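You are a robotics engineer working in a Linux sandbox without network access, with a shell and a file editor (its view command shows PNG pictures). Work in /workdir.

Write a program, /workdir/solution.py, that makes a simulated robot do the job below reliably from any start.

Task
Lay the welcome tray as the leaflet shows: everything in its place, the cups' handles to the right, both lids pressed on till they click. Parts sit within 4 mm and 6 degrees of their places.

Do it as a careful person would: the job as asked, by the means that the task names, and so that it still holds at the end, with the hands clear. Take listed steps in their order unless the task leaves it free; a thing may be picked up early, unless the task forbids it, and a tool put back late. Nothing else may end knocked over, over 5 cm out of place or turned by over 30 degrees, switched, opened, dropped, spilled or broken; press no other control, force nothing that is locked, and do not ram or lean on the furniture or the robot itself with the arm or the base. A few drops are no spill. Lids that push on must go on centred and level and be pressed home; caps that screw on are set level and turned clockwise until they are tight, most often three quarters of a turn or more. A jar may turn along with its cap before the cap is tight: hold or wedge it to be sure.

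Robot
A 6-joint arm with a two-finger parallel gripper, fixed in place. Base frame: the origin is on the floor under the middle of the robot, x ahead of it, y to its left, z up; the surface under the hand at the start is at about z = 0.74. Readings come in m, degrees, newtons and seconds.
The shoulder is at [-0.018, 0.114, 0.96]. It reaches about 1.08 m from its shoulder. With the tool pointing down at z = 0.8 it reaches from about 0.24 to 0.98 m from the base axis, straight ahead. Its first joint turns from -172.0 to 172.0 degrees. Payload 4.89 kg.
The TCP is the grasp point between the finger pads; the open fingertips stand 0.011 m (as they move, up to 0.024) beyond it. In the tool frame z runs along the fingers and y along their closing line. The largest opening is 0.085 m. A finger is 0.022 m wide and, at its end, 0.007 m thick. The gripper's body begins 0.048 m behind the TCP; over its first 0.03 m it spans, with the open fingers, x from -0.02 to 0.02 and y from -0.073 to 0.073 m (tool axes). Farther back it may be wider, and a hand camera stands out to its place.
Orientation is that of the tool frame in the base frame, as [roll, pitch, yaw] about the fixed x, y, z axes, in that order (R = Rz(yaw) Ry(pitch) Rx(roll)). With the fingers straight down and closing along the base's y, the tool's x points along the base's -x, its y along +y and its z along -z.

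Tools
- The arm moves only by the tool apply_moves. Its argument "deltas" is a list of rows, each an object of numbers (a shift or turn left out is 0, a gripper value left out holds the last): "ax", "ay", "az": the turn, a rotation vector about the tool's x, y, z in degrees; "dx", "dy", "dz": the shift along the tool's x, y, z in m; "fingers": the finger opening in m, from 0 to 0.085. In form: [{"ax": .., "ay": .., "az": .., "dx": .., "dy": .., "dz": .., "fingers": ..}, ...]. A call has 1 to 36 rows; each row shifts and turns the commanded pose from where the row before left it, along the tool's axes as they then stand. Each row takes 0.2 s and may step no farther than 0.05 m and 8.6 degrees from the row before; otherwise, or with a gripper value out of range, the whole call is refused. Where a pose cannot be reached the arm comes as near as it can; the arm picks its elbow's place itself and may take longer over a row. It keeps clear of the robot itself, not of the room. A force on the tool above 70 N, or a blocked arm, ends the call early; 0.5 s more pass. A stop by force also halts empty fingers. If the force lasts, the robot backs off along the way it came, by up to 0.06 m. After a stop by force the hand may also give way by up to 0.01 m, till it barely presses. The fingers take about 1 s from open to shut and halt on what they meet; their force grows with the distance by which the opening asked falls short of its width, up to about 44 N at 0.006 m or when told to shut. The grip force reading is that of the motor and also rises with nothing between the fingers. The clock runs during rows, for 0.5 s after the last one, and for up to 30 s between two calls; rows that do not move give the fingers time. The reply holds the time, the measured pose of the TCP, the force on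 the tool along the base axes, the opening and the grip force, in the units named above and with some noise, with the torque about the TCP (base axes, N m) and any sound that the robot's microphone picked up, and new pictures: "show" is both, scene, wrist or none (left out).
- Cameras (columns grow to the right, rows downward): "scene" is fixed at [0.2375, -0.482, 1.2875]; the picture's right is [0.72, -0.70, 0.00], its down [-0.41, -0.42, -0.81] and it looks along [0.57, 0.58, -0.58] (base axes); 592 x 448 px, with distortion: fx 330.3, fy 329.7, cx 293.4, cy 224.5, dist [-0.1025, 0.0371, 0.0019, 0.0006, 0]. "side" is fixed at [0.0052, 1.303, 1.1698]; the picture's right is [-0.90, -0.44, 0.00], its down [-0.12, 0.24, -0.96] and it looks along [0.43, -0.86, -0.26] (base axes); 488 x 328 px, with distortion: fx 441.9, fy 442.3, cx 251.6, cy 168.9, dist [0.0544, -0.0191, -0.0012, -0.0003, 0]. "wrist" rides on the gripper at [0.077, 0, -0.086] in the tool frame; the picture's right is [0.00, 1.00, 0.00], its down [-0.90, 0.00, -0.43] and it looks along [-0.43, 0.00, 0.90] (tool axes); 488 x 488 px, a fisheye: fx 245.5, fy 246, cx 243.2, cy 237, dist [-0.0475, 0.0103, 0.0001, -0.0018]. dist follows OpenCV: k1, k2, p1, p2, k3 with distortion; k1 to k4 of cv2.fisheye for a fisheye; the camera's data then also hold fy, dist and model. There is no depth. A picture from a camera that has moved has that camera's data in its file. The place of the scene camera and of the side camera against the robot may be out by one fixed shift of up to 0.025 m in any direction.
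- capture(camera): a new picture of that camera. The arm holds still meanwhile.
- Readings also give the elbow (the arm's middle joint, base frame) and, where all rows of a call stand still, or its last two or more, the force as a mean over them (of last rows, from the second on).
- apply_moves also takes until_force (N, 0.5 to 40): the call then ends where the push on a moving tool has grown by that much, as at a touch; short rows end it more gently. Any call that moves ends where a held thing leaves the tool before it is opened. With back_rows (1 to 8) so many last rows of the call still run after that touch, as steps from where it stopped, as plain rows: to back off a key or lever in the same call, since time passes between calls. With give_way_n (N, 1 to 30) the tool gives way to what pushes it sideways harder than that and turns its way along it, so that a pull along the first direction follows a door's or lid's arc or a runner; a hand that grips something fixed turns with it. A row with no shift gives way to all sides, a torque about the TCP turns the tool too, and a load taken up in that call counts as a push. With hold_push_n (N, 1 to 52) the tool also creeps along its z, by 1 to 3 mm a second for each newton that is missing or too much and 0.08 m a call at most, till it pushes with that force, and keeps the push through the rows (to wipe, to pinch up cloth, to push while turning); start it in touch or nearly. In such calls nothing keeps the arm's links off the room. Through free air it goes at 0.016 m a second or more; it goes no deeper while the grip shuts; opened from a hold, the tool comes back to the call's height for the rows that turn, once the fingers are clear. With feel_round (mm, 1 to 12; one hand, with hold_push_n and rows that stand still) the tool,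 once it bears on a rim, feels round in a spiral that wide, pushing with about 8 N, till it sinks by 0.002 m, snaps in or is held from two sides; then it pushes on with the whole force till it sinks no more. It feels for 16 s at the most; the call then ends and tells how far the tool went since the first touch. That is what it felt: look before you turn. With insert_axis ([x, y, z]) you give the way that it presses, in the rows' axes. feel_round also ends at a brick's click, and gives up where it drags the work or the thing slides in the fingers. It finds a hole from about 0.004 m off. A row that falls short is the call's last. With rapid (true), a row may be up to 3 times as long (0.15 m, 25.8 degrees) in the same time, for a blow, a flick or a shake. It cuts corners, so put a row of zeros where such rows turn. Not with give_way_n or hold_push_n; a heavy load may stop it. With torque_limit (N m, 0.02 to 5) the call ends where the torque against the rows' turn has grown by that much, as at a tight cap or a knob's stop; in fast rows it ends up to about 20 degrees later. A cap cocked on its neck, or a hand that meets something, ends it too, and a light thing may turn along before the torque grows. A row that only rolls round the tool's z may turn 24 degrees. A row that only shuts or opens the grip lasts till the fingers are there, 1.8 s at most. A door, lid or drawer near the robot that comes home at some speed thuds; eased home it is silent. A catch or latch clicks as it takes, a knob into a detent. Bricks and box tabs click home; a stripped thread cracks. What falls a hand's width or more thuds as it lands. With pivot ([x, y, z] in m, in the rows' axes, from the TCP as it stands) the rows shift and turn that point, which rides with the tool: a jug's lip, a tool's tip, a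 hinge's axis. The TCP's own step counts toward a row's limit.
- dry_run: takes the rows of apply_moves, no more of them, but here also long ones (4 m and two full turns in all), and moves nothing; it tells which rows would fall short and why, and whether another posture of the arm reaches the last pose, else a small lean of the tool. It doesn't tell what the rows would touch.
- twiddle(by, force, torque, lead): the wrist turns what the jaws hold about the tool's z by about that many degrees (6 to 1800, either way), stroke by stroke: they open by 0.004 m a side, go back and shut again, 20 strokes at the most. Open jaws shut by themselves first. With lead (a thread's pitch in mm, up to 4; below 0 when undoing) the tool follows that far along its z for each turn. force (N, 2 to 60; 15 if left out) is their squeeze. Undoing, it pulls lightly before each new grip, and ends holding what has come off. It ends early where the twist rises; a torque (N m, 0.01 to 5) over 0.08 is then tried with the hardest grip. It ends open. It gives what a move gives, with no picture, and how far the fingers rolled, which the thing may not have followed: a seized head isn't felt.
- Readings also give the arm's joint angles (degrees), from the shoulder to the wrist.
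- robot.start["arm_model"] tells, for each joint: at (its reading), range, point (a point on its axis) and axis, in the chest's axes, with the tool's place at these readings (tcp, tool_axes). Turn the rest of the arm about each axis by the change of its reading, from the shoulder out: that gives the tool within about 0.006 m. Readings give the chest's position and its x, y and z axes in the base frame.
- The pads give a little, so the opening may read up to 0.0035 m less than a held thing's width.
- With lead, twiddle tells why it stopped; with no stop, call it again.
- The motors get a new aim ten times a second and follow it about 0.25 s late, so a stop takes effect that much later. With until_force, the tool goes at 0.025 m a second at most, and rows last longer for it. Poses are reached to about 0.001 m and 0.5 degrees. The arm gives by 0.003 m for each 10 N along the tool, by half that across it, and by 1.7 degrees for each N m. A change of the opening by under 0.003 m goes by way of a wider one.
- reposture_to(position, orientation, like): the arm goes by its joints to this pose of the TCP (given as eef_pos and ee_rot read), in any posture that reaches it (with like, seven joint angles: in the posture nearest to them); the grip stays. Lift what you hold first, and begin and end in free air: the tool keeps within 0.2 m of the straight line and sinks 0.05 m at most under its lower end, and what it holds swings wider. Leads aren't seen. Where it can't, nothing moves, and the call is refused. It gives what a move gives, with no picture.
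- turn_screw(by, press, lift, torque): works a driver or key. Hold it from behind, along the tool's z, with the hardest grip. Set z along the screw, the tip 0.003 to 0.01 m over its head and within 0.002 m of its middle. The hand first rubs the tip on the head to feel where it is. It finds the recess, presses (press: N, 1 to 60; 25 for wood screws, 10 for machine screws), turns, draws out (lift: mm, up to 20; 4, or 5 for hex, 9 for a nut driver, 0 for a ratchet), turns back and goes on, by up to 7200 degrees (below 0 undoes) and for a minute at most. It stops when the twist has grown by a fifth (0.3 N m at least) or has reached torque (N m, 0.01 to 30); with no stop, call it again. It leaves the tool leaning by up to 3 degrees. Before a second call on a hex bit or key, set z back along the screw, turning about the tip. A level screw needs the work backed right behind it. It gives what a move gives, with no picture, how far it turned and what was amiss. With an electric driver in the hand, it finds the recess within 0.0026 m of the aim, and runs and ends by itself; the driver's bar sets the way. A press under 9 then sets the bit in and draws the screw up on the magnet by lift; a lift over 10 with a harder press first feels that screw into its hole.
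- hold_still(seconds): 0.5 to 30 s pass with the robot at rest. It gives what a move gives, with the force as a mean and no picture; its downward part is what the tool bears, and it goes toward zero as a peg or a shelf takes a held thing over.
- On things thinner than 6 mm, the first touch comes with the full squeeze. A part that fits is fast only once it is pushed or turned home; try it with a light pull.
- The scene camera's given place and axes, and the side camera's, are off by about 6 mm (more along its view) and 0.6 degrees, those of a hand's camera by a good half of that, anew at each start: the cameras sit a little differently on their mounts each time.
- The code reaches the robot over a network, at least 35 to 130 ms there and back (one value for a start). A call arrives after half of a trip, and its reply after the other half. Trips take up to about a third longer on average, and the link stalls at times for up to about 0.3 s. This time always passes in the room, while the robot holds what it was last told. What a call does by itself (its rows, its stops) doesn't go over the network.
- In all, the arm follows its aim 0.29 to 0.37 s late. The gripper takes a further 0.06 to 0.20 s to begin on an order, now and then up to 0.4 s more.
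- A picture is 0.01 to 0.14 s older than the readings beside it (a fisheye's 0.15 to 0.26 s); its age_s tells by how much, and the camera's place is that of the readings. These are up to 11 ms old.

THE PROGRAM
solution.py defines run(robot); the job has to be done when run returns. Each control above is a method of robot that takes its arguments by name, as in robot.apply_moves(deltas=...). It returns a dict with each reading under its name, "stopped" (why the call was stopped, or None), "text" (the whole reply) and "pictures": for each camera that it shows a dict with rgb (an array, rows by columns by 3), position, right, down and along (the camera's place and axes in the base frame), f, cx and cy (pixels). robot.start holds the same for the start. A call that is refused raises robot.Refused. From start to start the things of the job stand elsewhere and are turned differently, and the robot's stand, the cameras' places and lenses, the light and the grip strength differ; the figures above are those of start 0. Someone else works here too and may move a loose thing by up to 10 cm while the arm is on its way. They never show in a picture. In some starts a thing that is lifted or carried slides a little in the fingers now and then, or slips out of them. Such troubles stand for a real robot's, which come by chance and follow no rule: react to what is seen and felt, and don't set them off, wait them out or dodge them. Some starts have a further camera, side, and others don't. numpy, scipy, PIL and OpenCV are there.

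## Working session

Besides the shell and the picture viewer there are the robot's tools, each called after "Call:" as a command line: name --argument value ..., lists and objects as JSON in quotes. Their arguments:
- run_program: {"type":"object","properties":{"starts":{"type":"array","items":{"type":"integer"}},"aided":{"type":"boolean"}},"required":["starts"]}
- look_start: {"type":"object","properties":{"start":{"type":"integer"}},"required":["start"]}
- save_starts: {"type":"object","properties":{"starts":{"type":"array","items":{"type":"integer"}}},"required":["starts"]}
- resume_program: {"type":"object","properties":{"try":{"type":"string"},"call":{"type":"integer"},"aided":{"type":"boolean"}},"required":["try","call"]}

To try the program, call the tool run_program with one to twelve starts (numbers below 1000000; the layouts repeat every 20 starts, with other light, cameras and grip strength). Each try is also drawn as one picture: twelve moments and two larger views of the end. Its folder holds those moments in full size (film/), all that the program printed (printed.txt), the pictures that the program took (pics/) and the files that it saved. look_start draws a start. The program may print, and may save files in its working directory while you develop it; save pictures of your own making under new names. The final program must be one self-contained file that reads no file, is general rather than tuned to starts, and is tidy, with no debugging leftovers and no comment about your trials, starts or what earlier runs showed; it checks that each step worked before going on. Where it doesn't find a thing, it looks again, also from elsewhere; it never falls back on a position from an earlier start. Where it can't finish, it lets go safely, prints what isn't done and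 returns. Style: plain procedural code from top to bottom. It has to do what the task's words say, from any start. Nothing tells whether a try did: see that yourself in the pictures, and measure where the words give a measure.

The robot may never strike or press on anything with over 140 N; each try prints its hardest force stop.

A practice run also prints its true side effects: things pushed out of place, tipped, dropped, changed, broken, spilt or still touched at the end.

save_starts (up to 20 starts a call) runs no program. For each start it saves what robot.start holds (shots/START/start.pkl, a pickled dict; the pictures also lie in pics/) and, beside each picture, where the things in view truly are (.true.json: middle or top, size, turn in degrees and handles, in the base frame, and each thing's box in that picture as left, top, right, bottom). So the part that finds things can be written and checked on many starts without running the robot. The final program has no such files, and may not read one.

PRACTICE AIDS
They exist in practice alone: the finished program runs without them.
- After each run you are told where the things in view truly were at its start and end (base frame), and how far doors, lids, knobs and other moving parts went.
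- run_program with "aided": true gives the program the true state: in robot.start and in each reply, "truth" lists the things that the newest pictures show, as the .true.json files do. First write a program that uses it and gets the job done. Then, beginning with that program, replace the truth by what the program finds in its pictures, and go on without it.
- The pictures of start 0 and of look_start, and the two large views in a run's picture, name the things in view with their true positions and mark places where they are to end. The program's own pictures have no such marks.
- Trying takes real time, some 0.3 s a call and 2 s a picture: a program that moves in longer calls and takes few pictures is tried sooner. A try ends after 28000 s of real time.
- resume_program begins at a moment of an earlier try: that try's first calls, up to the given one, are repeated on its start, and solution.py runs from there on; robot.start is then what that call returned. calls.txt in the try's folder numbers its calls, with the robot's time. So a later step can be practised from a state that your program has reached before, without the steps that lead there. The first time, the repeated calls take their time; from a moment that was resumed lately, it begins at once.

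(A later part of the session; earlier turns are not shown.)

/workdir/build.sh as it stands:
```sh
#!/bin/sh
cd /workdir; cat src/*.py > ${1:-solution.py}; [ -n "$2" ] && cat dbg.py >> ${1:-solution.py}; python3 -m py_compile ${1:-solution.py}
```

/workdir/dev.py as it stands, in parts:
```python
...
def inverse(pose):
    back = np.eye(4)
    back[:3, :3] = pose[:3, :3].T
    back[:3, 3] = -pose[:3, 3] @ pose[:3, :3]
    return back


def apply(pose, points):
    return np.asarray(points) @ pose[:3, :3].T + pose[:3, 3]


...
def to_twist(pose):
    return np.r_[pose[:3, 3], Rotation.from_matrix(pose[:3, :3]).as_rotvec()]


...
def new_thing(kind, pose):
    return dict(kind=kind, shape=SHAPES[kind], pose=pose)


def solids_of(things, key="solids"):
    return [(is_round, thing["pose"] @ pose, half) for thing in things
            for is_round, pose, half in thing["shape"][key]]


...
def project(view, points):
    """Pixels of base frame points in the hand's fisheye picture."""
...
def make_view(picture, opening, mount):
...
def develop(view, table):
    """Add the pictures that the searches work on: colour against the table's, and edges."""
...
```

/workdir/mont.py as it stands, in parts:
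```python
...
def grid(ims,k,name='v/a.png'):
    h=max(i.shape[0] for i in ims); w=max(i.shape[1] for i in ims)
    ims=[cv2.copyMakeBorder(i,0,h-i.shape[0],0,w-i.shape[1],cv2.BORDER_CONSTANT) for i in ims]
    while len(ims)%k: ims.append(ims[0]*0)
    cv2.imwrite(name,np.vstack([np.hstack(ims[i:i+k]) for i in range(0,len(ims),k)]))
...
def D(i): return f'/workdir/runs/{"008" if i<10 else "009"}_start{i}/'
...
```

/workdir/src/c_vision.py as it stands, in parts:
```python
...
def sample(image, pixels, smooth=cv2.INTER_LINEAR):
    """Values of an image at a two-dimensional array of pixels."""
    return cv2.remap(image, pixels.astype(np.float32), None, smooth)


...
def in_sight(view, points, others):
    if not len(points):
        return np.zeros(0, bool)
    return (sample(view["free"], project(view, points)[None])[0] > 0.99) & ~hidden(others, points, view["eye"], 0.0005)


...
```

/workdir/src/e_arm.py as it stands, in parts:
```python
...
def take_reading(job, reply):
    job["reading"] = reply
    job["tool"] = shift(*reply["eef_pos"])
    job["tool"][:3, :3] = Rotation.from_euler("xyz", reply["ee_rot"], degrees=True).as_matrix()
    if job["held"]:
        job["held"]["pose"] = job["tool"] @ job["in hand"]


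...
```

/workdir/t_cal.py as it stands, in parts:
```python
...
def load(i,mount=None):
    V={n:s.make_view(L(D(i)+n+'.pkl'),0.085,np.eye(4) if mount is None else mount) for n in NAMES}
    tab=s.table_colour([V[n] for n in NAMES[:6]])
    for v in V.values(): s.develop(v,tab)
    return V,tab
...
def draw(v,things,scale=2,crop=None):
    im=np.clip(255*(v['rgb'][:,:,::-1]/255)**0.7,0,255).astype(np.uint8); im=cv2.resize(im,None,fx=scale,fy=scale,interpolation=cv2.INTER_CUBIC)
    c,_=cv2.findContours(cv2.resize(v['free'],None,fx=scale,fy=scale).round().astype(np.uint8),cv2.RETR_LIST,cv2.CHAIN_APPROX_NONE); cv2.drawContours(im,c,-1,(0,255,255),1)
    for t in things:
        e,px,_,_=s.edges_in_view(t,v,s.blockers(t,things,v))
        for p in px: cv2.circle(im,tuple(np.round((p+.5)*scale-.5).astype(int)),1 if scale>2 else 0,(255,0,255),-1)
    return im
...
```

```bash
cd /workdir && sed 's/stopped in row \([0-9]*\): the force on the tool changed.*got/touch\1/' runs/012_start0/printed.txt | cut -c1-200 | head -75
cat > show.py <<'E'
import dev as s, numpy as np, pickle, cv2, sys
from mont import grid
from t_cal import draw
def getL(run,n):
    import glob
    d=pickle.load(open(glob.glob(f'runs/{run}*')[0]+'/L%03d.pkl'%n,'rb')); v=s.make_view(d['pic'],d['opening'],d['mount'])
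    if d['table'] is not None: s.develop(v,d['table'])
    T=[s.new_thing(k,P) for k,P in d['things']]
    return v,T,d
def crop(v,T,c,half=80,scale=3):
    im=draw(v,T,scale); p=(s.project(v,np.array(c))*scale).astype(int); h=half*scale
    im=cv2.copyMakeBorder(im,h,h,h,h,cv2.BORDER_CONSTANT); p=np.clip(p,0,488*scale); return im[p[1]:p[1]+2*h,p[0]:p[0]+2*h].copy()
if __name__=='__main__':
    ims=[]
    for a in sys.argv[2:]:
        v,T,d=getL(sys.argv[1],int(a.rstrip('zr')))
        im=crop(v,T,s.apply(d['tool'],[0,0,.04])) if 'z' in a else draw(v,[] if 'r' in a else T,1)[:400].copy()
        cv2.putText(im,a,(5,15),0,.5,(0,0,255)); ims.append(im)
    grid(ims,3)
E
./build.sh dev.py; python3 show.py 012 56 14z 18z 26z 42z 50z
```

```text
stock #28 tr82 le72 re84 gr85 ye83 cu73 cu79 co82 su85 mi86 mi82 mi75 mi81 ra76 li78 li76 di71 sp76 di0 di0 sp0 sp0 [-2.5, 1.0, 2.2] [-0.2, 0.1, 0.2]
STEP rack #28 t60
  plan cost 1.8 lean 8 rolls -15 -92 at [-16.6, 0.0, 41.1] open 0.074 0.1s
  L12 locate rack 0.64 [0.3, 0.1, -0.0] [-0.0, 0.0, -0.1]
    #36 t105 {} {'fingers': 0.05} [0.8582, 0.4458, 0.7802] F [-0.3, -0.8, 2.3] op 0.0583 42.7 |  []
  L13 locate rack 0.64 [0.4, 1.9, -0.0] [-0.0, -0.0, -0.2]
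  L13 in hand 0.64 [0.1, -0.1, -0.2] [-0.3, -0.1, 0.0]
  L14 in hand 0.66 [1.1, 0.0, -0.2] [0.0, 0.1, -0.0]
    #45 t119 {'until_force': 5}  [0.6776, 0.1738, 0.7883] F [1.1, -0.1, 0.4] op 0.0583 43.0 | touch5 []
  release: foot [-87.9, 90.4, 7.6] F [1.1, -0.1, 0.4]
  L15 locate rack 0.67 [-0.0, -0.8, 0.0] [0.0, -0.0, 0.4]
STEP divider #48 t123
  plan cost 0.0 lean 0 rolls 34 5 at [0.0, 0.0, 61.9] open 0.020 0.1s
  L16 locate divider 0.45 [-0.0, 0.0, 0.0] [0.0, 0.0, 0.0]
divider it was not found
STEP divider #61 t152
  plan cost 0.0 lean 0 rolls 34 5 at [0.0, 0.0, 61.9] open 0.020 0.1s
  L20 locate divider 0.69 [0.4, 5.1, -0.0] [-0.0, 0.0, 0.4]
    #68 t164 {} {'fingers': 0.0} [0.5125, 0.462, 0.8056] F [-0.3, -0.2, -0.4] op 0.0042 39.7 |  []
  L21 locate divider 0.00 [0.0, 0.0, 0.0] [0.0, 0.0, 0.0]
  L21 in hand 0.43 [-0.2, 1.7, 0.0] [1.0, 0.3, -0.2]
  L22 in hand 0.61 [0.9, -8.4, 0.6] [-5.7, -0.7, -0.5]
    #77 t180 {'until_force': 5}  [0.6729, 0.2166, 0.8153] F [-0.1, -0.8, 2.0] op 0.0042 39.4 | touch10 []
  release: foot [-113.1, 91.3, 13.8] F [-0.1, -0.8, 2.0]
  L23 locate divider 0.35 [0.0, 0.0, 0.0] [0.0, 0.0, 0.0]
STEP divider #80 t184
  plan cost 0.0 lean 0 rolls 37 -0 at [0.0, 0.0, 61.9] open 0.020 0.0s
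  L24 locate divider 0.57 [0.2, 7.4, 0.0] [-0.0, 0.0, 0.2]
    #88 t197 {} {'fingers': 0.0} [0.5103, 0.5105, 0.8064] F [0.1, -2.4, 0.6] op 0.0037 39.4 |  []
  L25 locate divider 0.00 [0.0, 0.0, 0.0] [0.0, 0.0, 0.0]
  L25 in hand 0.00 [-0.0, 3.2, 0.1] [1.2, 0.1, -0.5]
  L26 in hand 0.58 [0.8, -11.6, 1.1] [-7.8, -0.4, -0.4]
    #97 t214 {'until_force': 5}  [0.6762, 0.1679, 0.8194] F [-1.0, -0.5, -0.3] op 0.0037 39.8 | touch10 []
    #98 t231 {'hold_push_n': 8, 'feel_round': 3}  [0.6742, 0.1652, 0.8163] F [-1.6, 2.2, 8.0] op 0.0037 39.5 |  []
  release: foot [-61.6, 90.7, 14.2] F [-1.6, 2.2, 8.0]
  L27 locate divider 0.48 [0.0, 0.0, 0.0] [0.0, 0.0, 0.0]
STEP red pack #101 t237
  plan cost 0.2 lean 0 rolls 13 -83 at [0.0, 0.0, 64.3] open 0.058 0.2s
  L28 locate red pack 0.93 [0.2, 0.2, -0.0] [-0.0, -0.0, 0.0]
    #108 t249 {} {'fingers': 0.038000000000000006} [0.5134, 0.3947, 0.8049] F [0.1, 0.8, 0.1] op 0.0412 17.8 |  []
  L29 locate red pack 0.89 [0.3, 1.4, -0.0] [-0.0, -0.0, -0.2]
  L29 in hand 0.90 [1.1, -0.6, -1.6] [-0.3, 0.1, -0.1]
  L30 in hand 0.72 [0.3, -1.2, 3.9] [-0.3, -3.8, 0.2]
    #116 t263 {'until_force': 5}  [0.6748, 0.2448, 0.8181] F [0.2, -0.2, 1.4] op 0.0412 17.9 | touch16 []
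  release: foot [-138.7, 91.6, 15.5] F [0.2, -0.2, 1.4]
  L31 locate red pack 0.77 [0.7, 0.5, -0.0] [-0.0, 0.0, 0.1]
STEP green pack #119 t267
  plan cost 0.3 lean 0 rolls 33 -87 at [0.0, 0.0, 64.3] open 0.058 0.2s
  L32 locate green pack 0.91 [0.3, -0.5, -0.0] [-0.0, 0.0, 0.4]
    #126 t280 {} {'fingers': 0.038000000000000006} [0.6297, 0.3995, 0.8041] F [0.3, 0.2, 0.0] op 0.0409 16.8 |  []
  L33 locate green pack 0.86 [0.9, -0.4, -0.0] [0.0, 0.0, -0.9]
  L33 in hand 0.87 [-0.3, -0.7, -1.8] [0.6, 0.2, 0.2]
  L34 in hand 0.73 [0.0, -1.8, -0.1] [0.2, 0.2, -0.1]
    #135 t298 {'until_force': 5}  [0.6776, 0.1884, 0.8168] F [0.3, -0.4, 0.2] op 0.0409 17.0 | touch16 []
  release: foot [-88.3, 90.9, 10.8] F [0.3, -0.4, 0.2]
  L35 locate green pack 0.82 [-0.1, 1.3, -0.0] [-0.0, -0.0, 0.7]
STEP yellow pack #138 t302
  plan cost 0.3 lean 0 rolls 42 88 at [0.0, 0.0, 64.3] open 0.058 0.2s
  L36 locate yellow pack 0.93 [-0.1, 0.2, -0.0] [-0.0, -0.0, 0.1]
    #146 t316 {} {'fingers': 0.038000000000000006} [0.4605, 0.6066, 0.8047] F [0.6, 0.7, 1.5] op 0.0412 17.4 |  []
  L37 locate yellow pack 0.91 [-0.0, 0.7, -0.0] [-0.0, -0.0, -0.6]
  L37 in hand 0.92 [1.2, -0.6, -1.4] [-0.4, -0.2, -0.1]
  L38 in hand 0.93 [-0.3, -1.7, 0.1] [-0.2, 0.8, 0.5]
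    #155 t335 {'until_force': 5}  [0.6798, 0.1426, 0.8173] F [-0.1, 0.1, 0.8] op 0.0412 17.7 | touch16 []
  release: foot [-37.4, 92.0, 11.3] F [-0.1, 0.1, 0.8]
  L39 locate yellow pack 0.74 [-0.6, 0.7, -0.0] [0.0, -0.0, -0.4]
STEP coffee canister #158 t340
  plan cost 0.0 lean 0 rolls 2 5 at [0.0, 0.0, 49.1] open 0.064 0.7s
  L40 locate coffee canister 0.76 [-0.2, -0.0, 0.0] [-0.0, 0.0, -0.0]
    #166 t356 {} {'fingers': 0.04} [0.6856, -0.3957, 0.7888] F [0.1, -0.8, 0.1] op 0.0476 42.9 |  []
  L41 locate coffee canister 0.78 [0.4, 0.0, 0.0] [0.0, 0.0, 0.0]
  L41 in hand 0.79 [-0.2, 0.3, 0.2] [0.4, 0.2, -0.0]
  L42 in hand 0.54 [0.7, -0.2, 0.4] [-0.8, -0.5, 0.1]
    #175 t372 {'until_force': 5}  [0.682, 0.0535, 0.7971] F [-0.9, 0.0, 0.4] op 0.0476 42.6 | touch4 []
  release: foot [50.1, 90.3, 8.9] F [-0.9, 0.0, 0.4]
```

View /workdir/v/a.png

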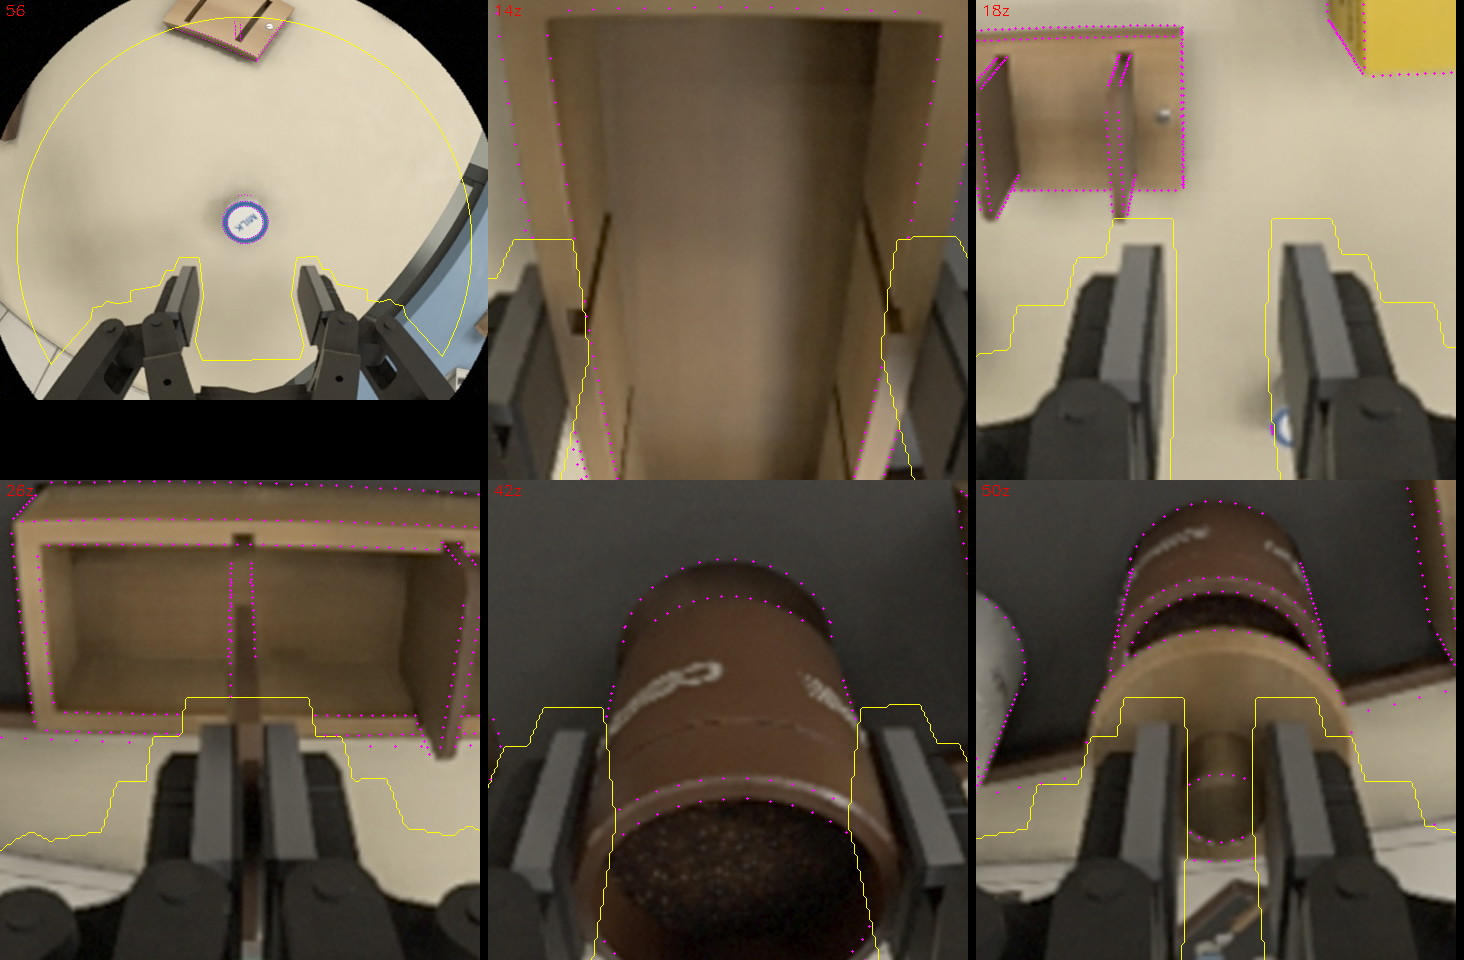

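```bash
cd /workdir && cat > t10.py <<'E'
from show import *
from mont import D,L
for i in range(0,20,3):
    r=pickle.load(open(D(i)+'st.pkl','rb')); j=dict(held=None); s.take_reading(j,r); v=s.make_view(r['pictures']['wrist'],.085,np.eye(4))
    print(i,(s.to_twist(s.inverse(s.CAMERA)@s.inverse(j['tool'])@v['given'])*1000).round(1),v['focal'],v['centre'],v['rgb'].shape)
for n in list(range(1,60,2)):
    v,T,d=getL('012',n); P=np.random.uniform([.4,-.55,.74],[1.0,.75,.74],(6000,3)); P=P[s.in_sight(v,P,s.solids_of(T))]
    t=s.sample(v['tint'],s.project(v,P)[None])[0]; w=1/np.linalg.norm(P-v['eye'],axis=1)**3; k=np.random.choice(len(P),500,p=w/w.sum())
    print(n,d['tool'][:3,3].round(2),np.median(t[k],0).round(2),np.percentile(t[k,2],[10,90]).round(2),'img mean',v['rgb'][60:430,60:430].mean().round(),v['rgb'].mean().round())
E
python3 t10.py
```

```text
0 [ 0.9 -0.5 -0.7  0.1 -0.7  0.6] [245.5 246. ] [243.2 237. ] (488, 488, 3)
3 [ 0.5 -1.4 -0.9  1.4  0.1  1.1] [245.5 246. ] [243.2 237. ] (488, 488, 3)
6 [-0.9  0.   1.3  0.7 -0.2  1. ] [245.5 246. ] [243.2 237. ] (488, 488, 3)
9 [ 0.3 -1.4 -0.9  0.1  1.9  0.8] [245.5 246. ] [243.2 237. ] (488, 488, 3)
12 [ 0.1  1.3  0.5  0.3  0.  -0.8] [245.5 246. ] [243.2 237. ] (488, 488, 3)
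15 [ 1.6 -0.2  1.3  0.8  0.8 -0.8] [245.5 246. ] [243.2 237. ] (488, 488, 3)
18 [-1.8  0.4 -0.1  2.  -1.9  0.8] [245.5 246. ] [243.2 237. ] (488, 488, 3)Traceback (most recent call last):
  File "/workdir/t10.py", line 8, in <module>
    t=s.sample(v['tint'],s.project(v,P)[None])[0]; w=1/np.linalg.norm(P-v['eye'],axis=1)**3; k=np.random.choice(len(P),500,p=w/w.sum())
               ~^^^^^^^^
KeyError: 'tint'
```

```bash
cd /workdir && cat > t10.py <<'E'
from show import *
from mont import D,L
for i in (3,9,15,18):
  for n in ('s0','s1','s3','c0','c1','n2'):
    r=pickle.load(open(D(i)+n+'.pkl','rb')); j=dict(held=None); s.take_reading(j,r['reading']); v=s.make_view(r['pictures']['wrist'],.085,np.eye(4))
    C=j['tool']@s.CAMERA
    print(i,n,'cam',(s.to_twist(s.inverse(C)@v['given'])*1000).round(1),'base',((v['given']-C)[:3,3]*1000).round(1))
for n in list(range(5,60,3)):
    v,T,d=getL('012',n); P=np.random.uniform([.4,-.55,.74],[1.0,.75,.74],(6000,3)); P=P[s.in_sight(v,P,s.solids_of(T))]
    t=s.sample(v['tint'],s.project(v,P)[None])[0]; w=1/np.linalg.norm(P-v['eye'],axis=1)**3; k=np.random.choice(len(P),500,p=w/w.sum())
    print(n,d['tool'][:3,3].round(2),np.median(t[k],0).round(2),np.percentile(t[k,2],[10,90]).round(2),'img mean',v['rgb'][60:430,60:430].mean().round(),v['rgb'].mean().round())
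E
python3 t10.py
```

```text
3 s0 cam [ 0.7 -0.7 -0.9  1.3 -0.1  1.4] base [-1.   0.7  0.5]
3 s1 cam [ 0.2 -1.1 -0.8  0.4  0.8  1.8] base [-1.4  0.2  0.3]
3 s3 cam [ 0.4 -0.8 -1.4  1.2  0.9  1.1] base [-1.6  0.4  0.3]
3 c0 cam [ 1.6  0.7  0.2 -0.7  0.4  0.8] base [-1.5  0.7  0.2]
3 c1 cam [-1.6 -0.4 -0.5  1.9 -0.5  1.4] base [-1.6  0.6  0.3]
3 n2 cam [ 0.9 -1.3 -0.9  1.8  0.   1.7] base [-1.6  0.9  0.2]
9 s0 cam [ 0.4 -1.2 -1.   0.1  1.9  0.6] base [-1.5  0.4  0.4]
9 s1 cam [ 0.4 -1.  -1.5 -0.5  2.2  1.9] base [-1.6  0.4  0.7]
9 s3 cam [ 0.2 -1.5 -1.1 -0.4  2.1  0.6] base [-1.8  0.2  0. ]
9 c0 cam [ 1.6  0.4 -0.2 -0.9 -1.1 -1.6] base [-1.6  0.3  0.4]
9 c1 cam [-1.4  0.3 -0.7  3.4  1.1  1.1] base [-1.4  0.1  0.7]
9 n2 cam [ 0.2 -1.3 -1.1  0.8  2.   0.8] base [-1.7  0.2  0.4]
15 s0 cam [ 1.6 -0.2  1.3  1.2  0.7 -0.7] base [ 0.4  1.6 -1.3]
15 s1 cam [ 1.8 -0.1  1.4  1.5  1.1 -0.4] base [ 0.8  1.8 -1.1]
15 s3 cam [ 1.9 -0.6  1.5  1.2  1.5 -1. ] base [ 0.1  1.9 -1.6]
15 c0 cam [ 0.7  1.5  2.4  1.   0.8 -0.3] base [-0.7  2.4 -1.5]
15 c1 cam [-0.8 -1.3  1.1  1.2  0.9 -0.4] base [-0.8  0.7 -1.6]
15 n2 cam [ 1.5 -0.6  1.7  0.5  1.  -0.9] base [ 0.1  1.5 -1.8]
18 s0 cam [-1.6  0.2 -0.2  1.8 -0.8  0.5] base [ 0.1 -1.6  0.3]
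18 s1 cam [-1.6  0.6  0.   1.7 -0.7  0.3] base [ 0.4 -1.6  0.4]
18 s3 cam [-1.7  0.5 -0.4  2.  -2.   0.5] base [ 0.3 -1.7  0.6]
18 c0 cam [ 0.2 -1.6 -1.2  1.8 -0.6  0.8] base [-0.2 -1.9  0.4]
18 c1 cam [ 0.2  1.9  0.4 -0.4 -0.6 -0.6] base [ 0.2 -1.8  0.4]
18 n2 cam [-2.   0.3 -0.1  1.1 -0.4  1.2] base [ 0.2 -2.   0.2]
5 [0.6  0.1  0.87] [-0.    0.   -0.12] [-0.52  0.07] img mean 49.0 56.0
8 [ 0.55 -0.3   0.98] [ 0.  -0.  -0.1] [-0.58  0.01] img mean 96.0 78.0
11 [0.56 0.52 0.98] [-0.    0.02  0.12] [-0.36  0.28] img mean 119.0 94.0
14 [0.68 0.17 0.81] [ 0.01 -0.01 -0.19] [-0.49  0.2 ] img mean 61.0 53.0
17 [0.57 0.46 0.93] [-0.    0.03  0.14] [-0.08  0.27] img mean 109.0 89.0
20 [0.52 0.46 0.87] [-0.    0.03  0.19] [-0.08  0.27] img mean 109.0 89.0
23 [0.67 0.22 0.88] [-0.    0.02  0.15] [-0.15  0.21] img mean 73.0 66.0
26 [0.68 0.17 0.86] [-0.    0.02  0.11] [-0.29  0.13] img mean 58.0 54.0
29 [0.51 0.39 0.8 ] [0.   0.02 0.15] [-0.2   0.33] img mean 106.0 89.0
32 [0.63 0.4  0.86] [-0.01  0.03  0.15] [-0.07  0.23] img mean 107.0 91.0
35 [0.68 0.19 0.88] [ 0.   -0.   -0.08] [-0.45  0.22] img mean 71.0 61.0
38 [0.68 0.14 0.89] [0.   0.01 0.06] [-0.4   0.15] img mean 70.0 71.0
41 [ 0.69 -0.4   0.79] [ 0.01 -0.02 -0.21] [-0.48 -0.08] img mean 79.0 71.0
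44 [ 0.6  -0.28  0.86] [ 0.   -0.01 -0.09] [-0.39  0.04] img mean 94.0 80.0
47 [ 0.69 -0.03  0.88] [ 0.   -0.01 -0.04] [-0.24  0.15] img mean 71.0 66.0
50 [0.68 0.05 0.86] [-0.   -0.   -0.04] [-0.24  0.08] img mean 54.0 52.0
53 [ 0.39 -0.11  0.78] [ 0.01 -0.01 -0.22] [-0.39 -0.11] img mean 73.0 63.0
56 [0.67 0.59 0.87] [-0.    0.03  0.23] [0.01 0.3 ] img mean 135.0 112.0
59 [0.7  0.59 0.94] [-0.    0.03  0.17] [0.01 0.27] img mean 125.0 103.0
```

```bash
cd /workdir && ls && wc -l src/*.py && cat build.sh && cat src/a_head.py src/b_models.py
```

```text
__pycache__
build.sh
cal1.py
collect.py
cols.pkl
dbg.py
dev.py
fitted.pkl
geo.py
k0.npy
lib0.py
mont.py
mounts.pkl
pics
runs
shots
show.py
solution.py
src
start0
t1.py
t10.py
t2.py
t3.py
t4.py
t5.py
t6.py
t7.py
t8.py
t9.py
t_cal.py
t_col.py
t_det.py
t_fit.py
t_plan.py
tomo.py
v
   64 src/a_head.py
  287 src/b_models.py
  234 src/c_vision.py
   94 src/d_find.py
  154 src/e_arm.py
   48 src/f_survey.py
  122 src/g_handle.py
   40 src/h_run.py
 1043 total
#!/bin/sh
cd /workdir; cat src/*.py > ${1:-solution.py}; [ -n "$2" ] && cat dbg.py >> ${1:-solution.py}; python3 -m py_compile ${1:-solution.py}
"""Lay the welcome tray as the leaflet shows.

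Lengths are in m and angles in degrees. A pose is a 4 x 4 matrix in the base frame.
Every thing has its origin in the middle of its foot, with z up through it.
"""
import cv2
import numpy as np
from scipy.spatial.transform import Rotation

TABLE = 0.74
X, Y, Z = np.eye(3)
DOWN = np.diag([-1.0, 1.0, -1.0, 1.0])


# ---------------------------------------------------------------- poses

def shift(x=0.0, y=0.0, z=0.0):
    pose = np.eye(4)
    pose[:3, 3] = x, y, z
    return pose


def turn(axis, degrees):
    pose = np.eye(4)
    pose[:3, :3] = cv2.Rodrigues(np.radians(degrees) * np.asarray(axis, float))[0]
    return pose


def inverse(pose):
    back = np.eye(4)
    back[:3, :3] = pose[:3, :3].T
    back[:3, 3] = -pose[:3, 3] @ pose[:3, :3]
    return back


def apply(pose, points):
    return np.asarray(points) @ pose[:3, :3].T + pose[:3, 3]


def from_twist(twist):
    """The pose for three shifts and a rotation vector in radians."""
    return shift(*twist[:3]) @ turn(twist[3:], np.degrees(1.0))


def to_twist(pose):
    return np.r_[pose[:3, 3], Rotation.from_matrix(pose[:3, :3]).as_rotvec()]


def unit(vectors):
    return vectors / (np.linalg.norm(vectors, axis=-1, keepdims=True) + 1e-12)


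def angle_between(a, b):
    return np.degrees(np.arctan2(np.linalg.norm(np.cross(a, b)), np.dot(a, b)))


def heading(vector):
    return np.degrees(np.arctan2(vector[1], vector[0]))


def wrap(degrees):
    return (degrees + 180.0) % 360.0 - 180.0


# ---------------------------------------------------------------- shapes of the things
#
# solids: boxes and drums, for hiding and for clearance.
# edges:  rows of point, direction, weight, "shows in hue only", side from which it shows.
# skin:   points on the surface, by colour.
# mark:   colour, middle and size of the patch by which the thing is first spotted.
# period: the turn after which it looks the same again, 0 for a round thing.
# rods:   both ends and the radius of round pieces, whose outline depends on the view.
# holds:  point between the pads, reach of the fingertips past it, width there, turns of the hand.
# hides:  the solids that hide its own edges.

ALL_ROUND = range(0, 360, 15)


def box(x, y, foot, top, half_x, half_y):
    return False, shift(x, y, (foot + top) / 2), np.array([half_x, half_y, (top - foot) / 2])


def drum(foot, top, radius):
    return True, shift(z=(foot + top) / 2), np.array([radius, radius, (top - foot) / 2])


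def edge(points, directions, weight=1.0, hue=False, side=0.0):
    rows = np.zeros((len(points), 11))
    rows[:, :3], rows[:, 3:6], rows[:, 6], rows[:, 7], rows[:, 8:] = points, unit(directions), weight, hue, side
    return rows


def line(a, b, step=0.003, **marks):
    a, b = np.array(a, float), np.array(b, float)
    count = max(1, int(np.linalg.norm(b - a) / step))
    return edge(a + (np.arange(count)[:, None] + 1) / (count + 1) * (b - a), b - a, **marks)


def ring(x, y, z, radius, step=0.003, facing=0, stretch=1.0, **marks):
    angles = np.linspace(0, 2 * np.pi, 4 * int(np.pi * radius / step / 2 + 1), endpoint=False)
    out = np.c_[np.cos(angles), np.sin(angles), 0 * angles]
    scale = [1, stretch, 1]
    return edge(radius * out * scale + [x, y, z], np.cross(Z, out) * scale, side=facing * out, **marks)


def frame(x, y, z, half_x, half_y, facing=0, **marks):
    sides = []
    for out in (X, Y, -X, -Y):
        middle = [x, y, z] + out * [half_x, half_y, 0]
        along = np.cross(Z, out) * [half_x, half_y, 0]
        sides.append(line(middle - along, middle + along, side=facing * out, **marks))
    return np.vstack(sides)


def block(x, y, foot, top, half_x, half_y, **marks):
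    posts = [line([x + i * half_x, y + j * half_y, foot], [x + i * half_x, y + j * half_y, top], **marks)
             for i in (-1, 1) for j in (-1, 1)]
    return np.vstack([frame(x, y, top, half_x, half_y, **marks), frame(x, y, foot, half_x, half_y, **marks)] + posts)


def coat(solid, step=0.008):
    """Points all over a solid."""
    is_round, pose, half = solid
    spans = [np.linspace(-1, 1, 2 * int(h / step + 1) + 1)[1::2] * h for h in half]
    points = []
    for axis in (2,) if is_round else (0, 1, 2):
        faces = list(spans)
        faces[axis] = [-half[axis], half[axis]]
        points.append(np.stack(np.meshgrid(*faces), -1).reshape(-1, 3))
    if is_round:
        points = [points[0][np.hypot(points[0][:, 0], points[0][:, 1]) < 0.9 * half[0]]]
        points += [ring(0, 0, z, half[0], step)[:, :3] for z in spans[2]]
    return apply(pose, np.vstack(points))


def dots(*edges):
    return np.vstack(edges)[:, :3]


def moved_edges(pose, edges):
    return np.c_[apply(pose, edges[:, :3]), edges[:, 3:6] @ pose[:3, :3].T, edges[:, 6:8], edges[:, 8:] @ pose[:3, :3].T]


def shape(solids, edges, skin, mark, period, rods=(), holds=(), hides=None):
    return dict(solids=solids, edges=np.vstack(edges), skin=skin, mark=mark, period=period, rods=rods, holds=holds,
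                hides=hides or solids, hull=np.vstack([coat(solid) for solid in solids]))


FLOOR, MAT = 0.008, 0.017
CANISTER_WELLS = [(0.050, 0.090), (0.135, 0.090)]
MILK_WELLS = [(-0.135, 0.017), (-0.045, 0.017), (0.045, 0.017), (0.135, 0.017)]
CUP_WELLS = [(-0.135, -0.075), (0.040, -0.075)]
RACK_WELL = (-0.088, 0.090)
SPOON_RESTS = [(-0.040, -0.068), (0.140, -0.068)]


def tray_shape():
    wells = ([(*w, 0.025) for w in CANISTER_WELLS] + [(*w, 0.017) for w in MILK_WELLS]
             + [(*w, 0.0305) for w in CUP_WELLS])
    edges = [frame(0, 0, 0.027, 0.19, 0.135, facing=-1, step=0.008, weight=0.1)]
    for z, facing in ((MAT, 1), (FLOOR, -1)):
        edges += [ring(x, y, z, r, 0.004, facing, hue=True) for x, y, r in wells]
        edges.append(frame(*RACK_WELL, z, 0.08, 0.03, facing, step=0.004, hue=True))
    floors = dots(frame(*RACK_WELL, 0.012, 0.07, 0.02, step=0.02),
                  *[ring(x, y, 0.012, r - 0.009, 0.015) for x, y, r in wells])
    mat = dots(frame(*RACK_WELL, MAT, 0.088, 0.037, step=0.02), frame(0, 0, MAT, 0.177, 0.122, step=0.03),
               *[ring(x, y, MAT, r + 0.008, 0.02) for x, y, r in wells])
    rim = [box(0, s * 0.132, 0, 0.027, 0.19, 0.003) for s in (-1, 1)]
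    rim += [box(s * 0.187, 0, 0, 0.027, 0.003, 0.135) for s in (-1, 1)]
    cradles = [box(x, y + dy, MAT, 0.026, 0.011, 0.003) for x, y in SPOON_RESTS for dy in (0.0033, -0.0443)]
    return shape([box(0, 0, 0, MAT, 0.19, 0.135)] + rim + cradles, edges, dict(mat=mat, walnut=floors),
                 ("mat", MAT * Z, 0.07), 360, hides=rim)


def leaflet_shape():
    board = shift(z=0.134) @ turn(X, 60)
    edges = [frame(0, 0, 0, 0.21, 0.1485, step=0.012), frame(0.125, -0.104, 0, 0.048, 0.035, step=0.005)]
    dark = dots(frame(0.125, -0.104, 0, 0.044, 0.031, step=0.01), frame(-0.025, -0.1, 0, 0.04, 0.01, step=0.01))
    paper = dots(frame(0, 0, 0, 0.205, 0.143, step=0.03), frame(0.125, -0.1, 0, 0.06, 0.043, step=0.02))
    tent = False, board @ shift(z=-0.06), np.array([0.21, 0.1485, 0.06])
    return shape([tent], [moved_edges(board, np.vstack(edges))], dict(mat=apply(board, dark), white=apply(board, paper)),
                 ("mat", apply(board, [0.125, -0.104, 0]), 0.02), 360)


def rack_shape():
    walls = [box(0, s * 0.026, 0, 0.036, 0.079, 0.003) for s in (-1, 1)]
    walls += [box(s * 0.076, 0, 0, 0.036, 0.003, 0.029) for s in (-1, 1)]
    edges = [block(0, 0, 0, 0.036, 0.079, 0.029), frame(0, 0, 0.036, 0.073, 0.023)]
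    holds = [((x, 0, 0.03), 0.008, 0.058, (0, 180)) for x in (0, -0.015, 0.015, -0.03, 0.03)]
    holds += [((0, y, 0.027), 0.01, 0.006, (0, 180)) for y in (-0.026, 0.026)]
    return shape(walls + [box(0, 0, 0, 0.004, 0.079, 0.029)], edges, dict(wood=coat(box(0, 0, 0, 0.036, 0.079, 0.029), 0.014)),
                 ("wood", 0.025 * Z, 0.025), 180, holds=holds)


def divider_shape():
    body = box(0, 0, 0, 0.054, 0.002, 0.025)
    edges = [line([x, -0.021, z], [x, 0.021, z]) for x in (-0.002, 0.002) for z in (0, 0.054)]
    edges += [line([x, y, 0.004], [x, y, 0.05]) for x in (-0.002, 0.002) for y in (-0.025, 0.025)]
    return shape([body], edges, dict(brown=coat(body)), ("brown", 0.035 * Z, 0.008), 180,
                 holds=[((0, 0, 0.046), 0.008, 0.004, (90, 270))])


def pack_shape(colour):
    body = box(0, 0, 0, 0.072, 0.021, 0.021)
    return shape([body], [block(0, 0, 0, 0.072, 0.021, 0.021)], {colour: coat(body, 0.012)}, (colour, 0.05 * Z, 0.012), 90,
                 holds=[((0, 0, 0.056), 0.014, 0.042, range(0, 360, 90))])


def canister_shape(colour):
    body = drum(0, 0.06, 0.024)
    edges = [ring(0, 0, 0.06, 0.0238), ring(0, 0, 0.06, 0.0206), ring(0, 0, 0, 0.0235, weight=0.3)]
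    return shape([body], edges, {colour: coat(body, 0.01)}, (colour, 0.045 * Z, 0.012), 0,
                 [(0.003 * Z, 0.058 * Z, 0.024)], [((0, 0, 0.042), 0.014, 0.048, ALL_ROUND)])


def lid_shape():
    solids = [drum(0, 0.008, 0.0205), drum(0.008, 0.0135, 0.0245), drum(0.0135, 0.026, 0.0075)]
    edges = [ring(0, 0, 0.0135, 0.0245, facing=-1), ring(0, 0, 0.008, 0.0245, facing=1), ring(0, 0, 0.026, 0.0075, 0.002)]
    return shape(solids, edges, dict(wood=coat(solids[1])), ("wood", 0.014 * Z, 0.012), 0,
                 [(0.015 * Z, 0.025 * Z, 0.0078)], [((0, 0, 0.022), 0.006, 0.016, ALL_ROUND)])


def milk_shape():
    solids = [drum(0, 0.027, 0.016), drum(0.027, 0.028, 0.0184)]
    edges = [ring(0, 0, 0.028, 0.0184, 0.002), ring(0, 0, 0.028, 0.0142, 0.002), ring(0, 0, 0, 0.0155, weight=0.2)]
    skin = dict(blue=dots(ring(0, 0, 0.028, 0.0163)), white=np.vstack([coat(solids[0]), dots(ring(0, 0, 0.028, 0.011))]))
    return shape(solids, edges, skin, ("blue", 0.028 * Z, 0.014), 0,
                 [(0.002 * Z, 0.025 * Z, 0.016)], [((0, 0, 0.021), 0.008, 0.037, ALL_ROUND)])


def cup_shape():
    body, handle = drum(0, 0.072, 0.0297), box(0.0425, 0, 0.02, 0.063, 0.014, 0.004)
    bow = np.array([(31, 0, 59.5), (43, 0, 59.3), (49.5, 0, 55), (52, 0, 48), (52, 0, 35), (47.5, 0, 27), (31, 0, 23.5)]) / 1000
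    edges = [ring(0, 0, 0.072, 0.0297), ring(0, 0, 0.072, 0.027), ring(0, 0, 0.002, 0.028, weight=0.2)]
    wall = dots(*[ring(0, 0, z, 0.0297, 0.012) for z in (0.012, 0.036, 0.06)], ring(0, 0, 0.072, 0.0283, 0.012),
                *[line(a, b, 0.002) for a, b in zip(bow, bow[1:])])
    rods = [(0.008 * Z, 0.07 * Z, 0.0297)] + [(a, b, 0.0037) for a, b in zip(bow, bow[1:])]
    return shape([body, handle], edges, dict(teal=wall, glaze=dots(ring(0, 0, 0.072, 0.018, 0.01))),
                 ("teal", 0.04 * Z, 0.018), 360, rods, [((0, 0, 0.054), 0.014, 0.059, ALL_ROUND)], [body])


def spoon_shape():
    handle, bowl = box(0, -0.0225, 0, 0.009, 0.006, 0.0345), box(0, 0.04, 0.001, 0.007, 0.011, 0.017)
    edges = [frame(0, -0.0225, 0.0085, 0.0057, 0.0342, facing=-1), frame(0, -0.0225, 0.0005, 0.0057, 0.0342, facing=1),
             ring(0, 0.0398, 0.007, 0.0117, stretch=1.4, weight=0.5)]
    skin = dict(wood=dots(frame(0, -0.0225, 0.009, 0.003, 0.031, step=0.006)),
                steel=dots(ring(0, 0.04, 0.007, 0.007, stretch=1.4)))
    holds = [((0, y, 0.005), bite, 0.012, (90, 270)) for bite in (0.005, 0.003) for y in (-0.021, -0.026, -0.016)]
    return shape([handle, bowl], edges, skin, ("wood", np.array([0, -0.0225, 0.009]), 0.008), 360, holds=holds, hides=[handle])


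def stand_shape(solids, part, slots, period):
    """A stand is found together with the two parts in its slots."""
    _, pose, half = solids[0]
    edges = [block(0, 0, 0, 2 * half[2], half[0], half[1])] + [moved_edges(slot, part["edges"]) for slot in slots]
    skin = {colour: np.vstack([apply(slot, points) for slot in slots]) for colour, points in part["skin"].items()}
    skin["wood"] = np.vstack([coat(solids[0], 0.012), skin.get("wood", np.zeros((0, 3)))])
    hides = [(False, slot @ pose, half) for slot in slots for _, pose, half in part["hides"]]
    return dict(shape(solids, edges, skin, ("wood", 2 * half[2] * Z, 0.02), period, hides=solids[:1] + hides), slots=slots)


SHAPES = {"tray": tray_shape(), "leaflet": leaflet_shape(), "rack": rack_shape(), "divider": divider_shape(),
          "red pack": pack_shape("red"), "green pack": pack_shape("green"), "yellow pack": pack_shape("yellow"),
          "coffee canister": canister_shape("coffee"), "sugar canister": canister_shape("white"),
          "lid": lid_shape(), "milk": milk_shape(), "cup": cup_shape(), "spoon": spoon_shape()}
SHAPES["divider stand"] = stand_shape([box(0, 0, 0, 0.016, 0.045, 0.032)], SHAPES["divider"],
                                      [shift(x, 0, 0.004) for x in (-0.024, 0.024)], 180)
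SHAPES["spoon stand"] = stand_shape([box(0, 0, 0, 0.004, 0.0355, 0.0335)] + [box(0, y, 0, 0.015, 0.033, 0.003) for y in (-0.024, 0.024)],
                                    SHAPES["spoon"], [shift(x, 0.021, 0.01) for x in (-0.022, 0.022)], 360)


def new_thing(kind, pose):
    return dict(kind=kind, shape=SHAPES[kind], pose=pose)


def solids_of(things, key="solids"):
    return [(is_round, thing["pose"] @ pose, half) for thing in things
            for is_round, pose, half in thing["shape"][key]]


def distance_to(solids, points):
    """How far each point is from the nearest of the solids; below 0 inside."""
    nearest = np.ones(len(points))
    for is_round, pose, half in solids:
        gaps = np.abs((points - pose[:3, 3]) @ pose[:3, :3])
        gaps = np.c_[np.hypot(gaps[:, 0], gaps[:, 1]), gaps[:, 2]] - half[1:] if is_round else gaps - half
        nearest = np.minimum(nearest, np.linalg.norm(np.maximum(gaps, 0), axis=1) + np.minimum(gaps.max(1), 0))
    return nearest


def hidden(solids, points, eye, margin=-0.0004):
    """Which points lie behind one of the solids, seen from the eye."""
    behind = np.zeros(len(points), bool)
    for is_round, pose, half in solids:
        half = np.maximum(half + margin, 1e-4)
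        start = (points - pose[:3, 3]) @ pose[:3, :3]
        ray = (eye - pose[:3, 3]) @ pose[:3, :3] - start + 1e-9
        a, b = (-half - start) / ray, (half - start) / ray
        enter, leave = np.minimum(a, b).max(1), np.maximum(a, b).min(1)
        if is_round:
            length = (ray[:, :2] ** 2).sum(1)
            closest = -(start[:, :2] * ray[:, :2]).sum(1) / length
            spread = np.sqrt(np.maximum(closest ** 2 - ((start[:, :2] ** 2).sum(1) - half[0] ** 2) / length, 0))
            enter, leave = np.maximum(enter, closest - spread), np.minimum(leave, closest + spread)
        behind |= (leave > np.maximum(enter, 0)) & (enter < 1)
    return behind


# ---------------------------------------------------------------- shape of the hand

CAMERA = shift(0.077, 0, -0.086) @ turn(Y, -25.55) @ turn(Z, 90)


def fingertip(opening):
    """How far the fingertips stand beyond the TCP."""
    return np.interp(opening, [0, 0.02, 0.04, 0.06, 0.075, 0.085], [0.0239, 0.0241, 0.0227, 0.0188, 0.0146, 0.0112])


def finger_links(opening):
    """One finger as bars in the tool frame: both ends as (y, z), radius, half width along x."""
    y, z = opening / 2, fingertip(opening)
    knuckle = [np.interp(opening, [0, 0.045, 0.085], values) for values in ([0.056, 0.063, 0.066], [-0.064, -0.08, -0.098])]
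    return [((y + 0.0035, z - 0.0035), (y + 0.0035, z - 0.036), 0.0035, 0.011),
            ((y + 0.008, z - 0.013), (y + 0.008, z - 0.04), 0.004, 0.009),
            ((y + 0.007, z - 0.043), (0.0127, -0.076), 0.007, 0.0195),
            ((y + 0.025, z - 0.049), knuckle, 0.007, 0.0135),
            ((y + 0.009, z - 0.043), (y + 0.025, z - 0.049), 0.007, 0.0135)]


def hand_solids(opening):
    solids = [box(0, 0, -0.1, -0.05, 0.02, 0.024), box(0, 0, -0.1, -0.06, 0.02, 0.036)]
    for side in (-1, 1):
        for a, b, radius, width in finger_links(opening):
            a, b = np.array([0, side * a[0], a[1]]), np.array([0, side * b[0], b[1]])
            pose = shift(*(a + b) / 2) @ turn(X, np.degrees(np.arctan2(a[1] - b[1], b[2] - a[2])))
            solids.append((False, pose, np.array([width, radius, np.linalg.norm(b - a) / 2 + radius])))
    return solids


def hand_balls(opening):
    """The hand as balls in the tool frame: x, y, z, radius. The finger pads come first."""
    balls = []
    for a, b, radius, width in finger_links(opening):
        for y, z in np.linspace(a, b, 6):
            balls += [(x, side * y, z, radius) for side in (-1, 1) for x in np.linspace(radius - width, width - radius, 3)]
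    balls += [(x, y, -0.06, 0.012) for x in (-0.009, 0.009) for y in (-0.018, 0, 0.018)]
    balls += [(0, 0, z, 0.042) for z in (-0.11, -0.14, -0.17, -0.2)] + [(0, 0, -0.242, 0.06)]
    balls += [(-0.04, 0, -0.1, 0.022), (0.055, 0, -0.112, 0.015), (0.082, 0, -0.098, 0.026)]
    return np.array(balls)
```

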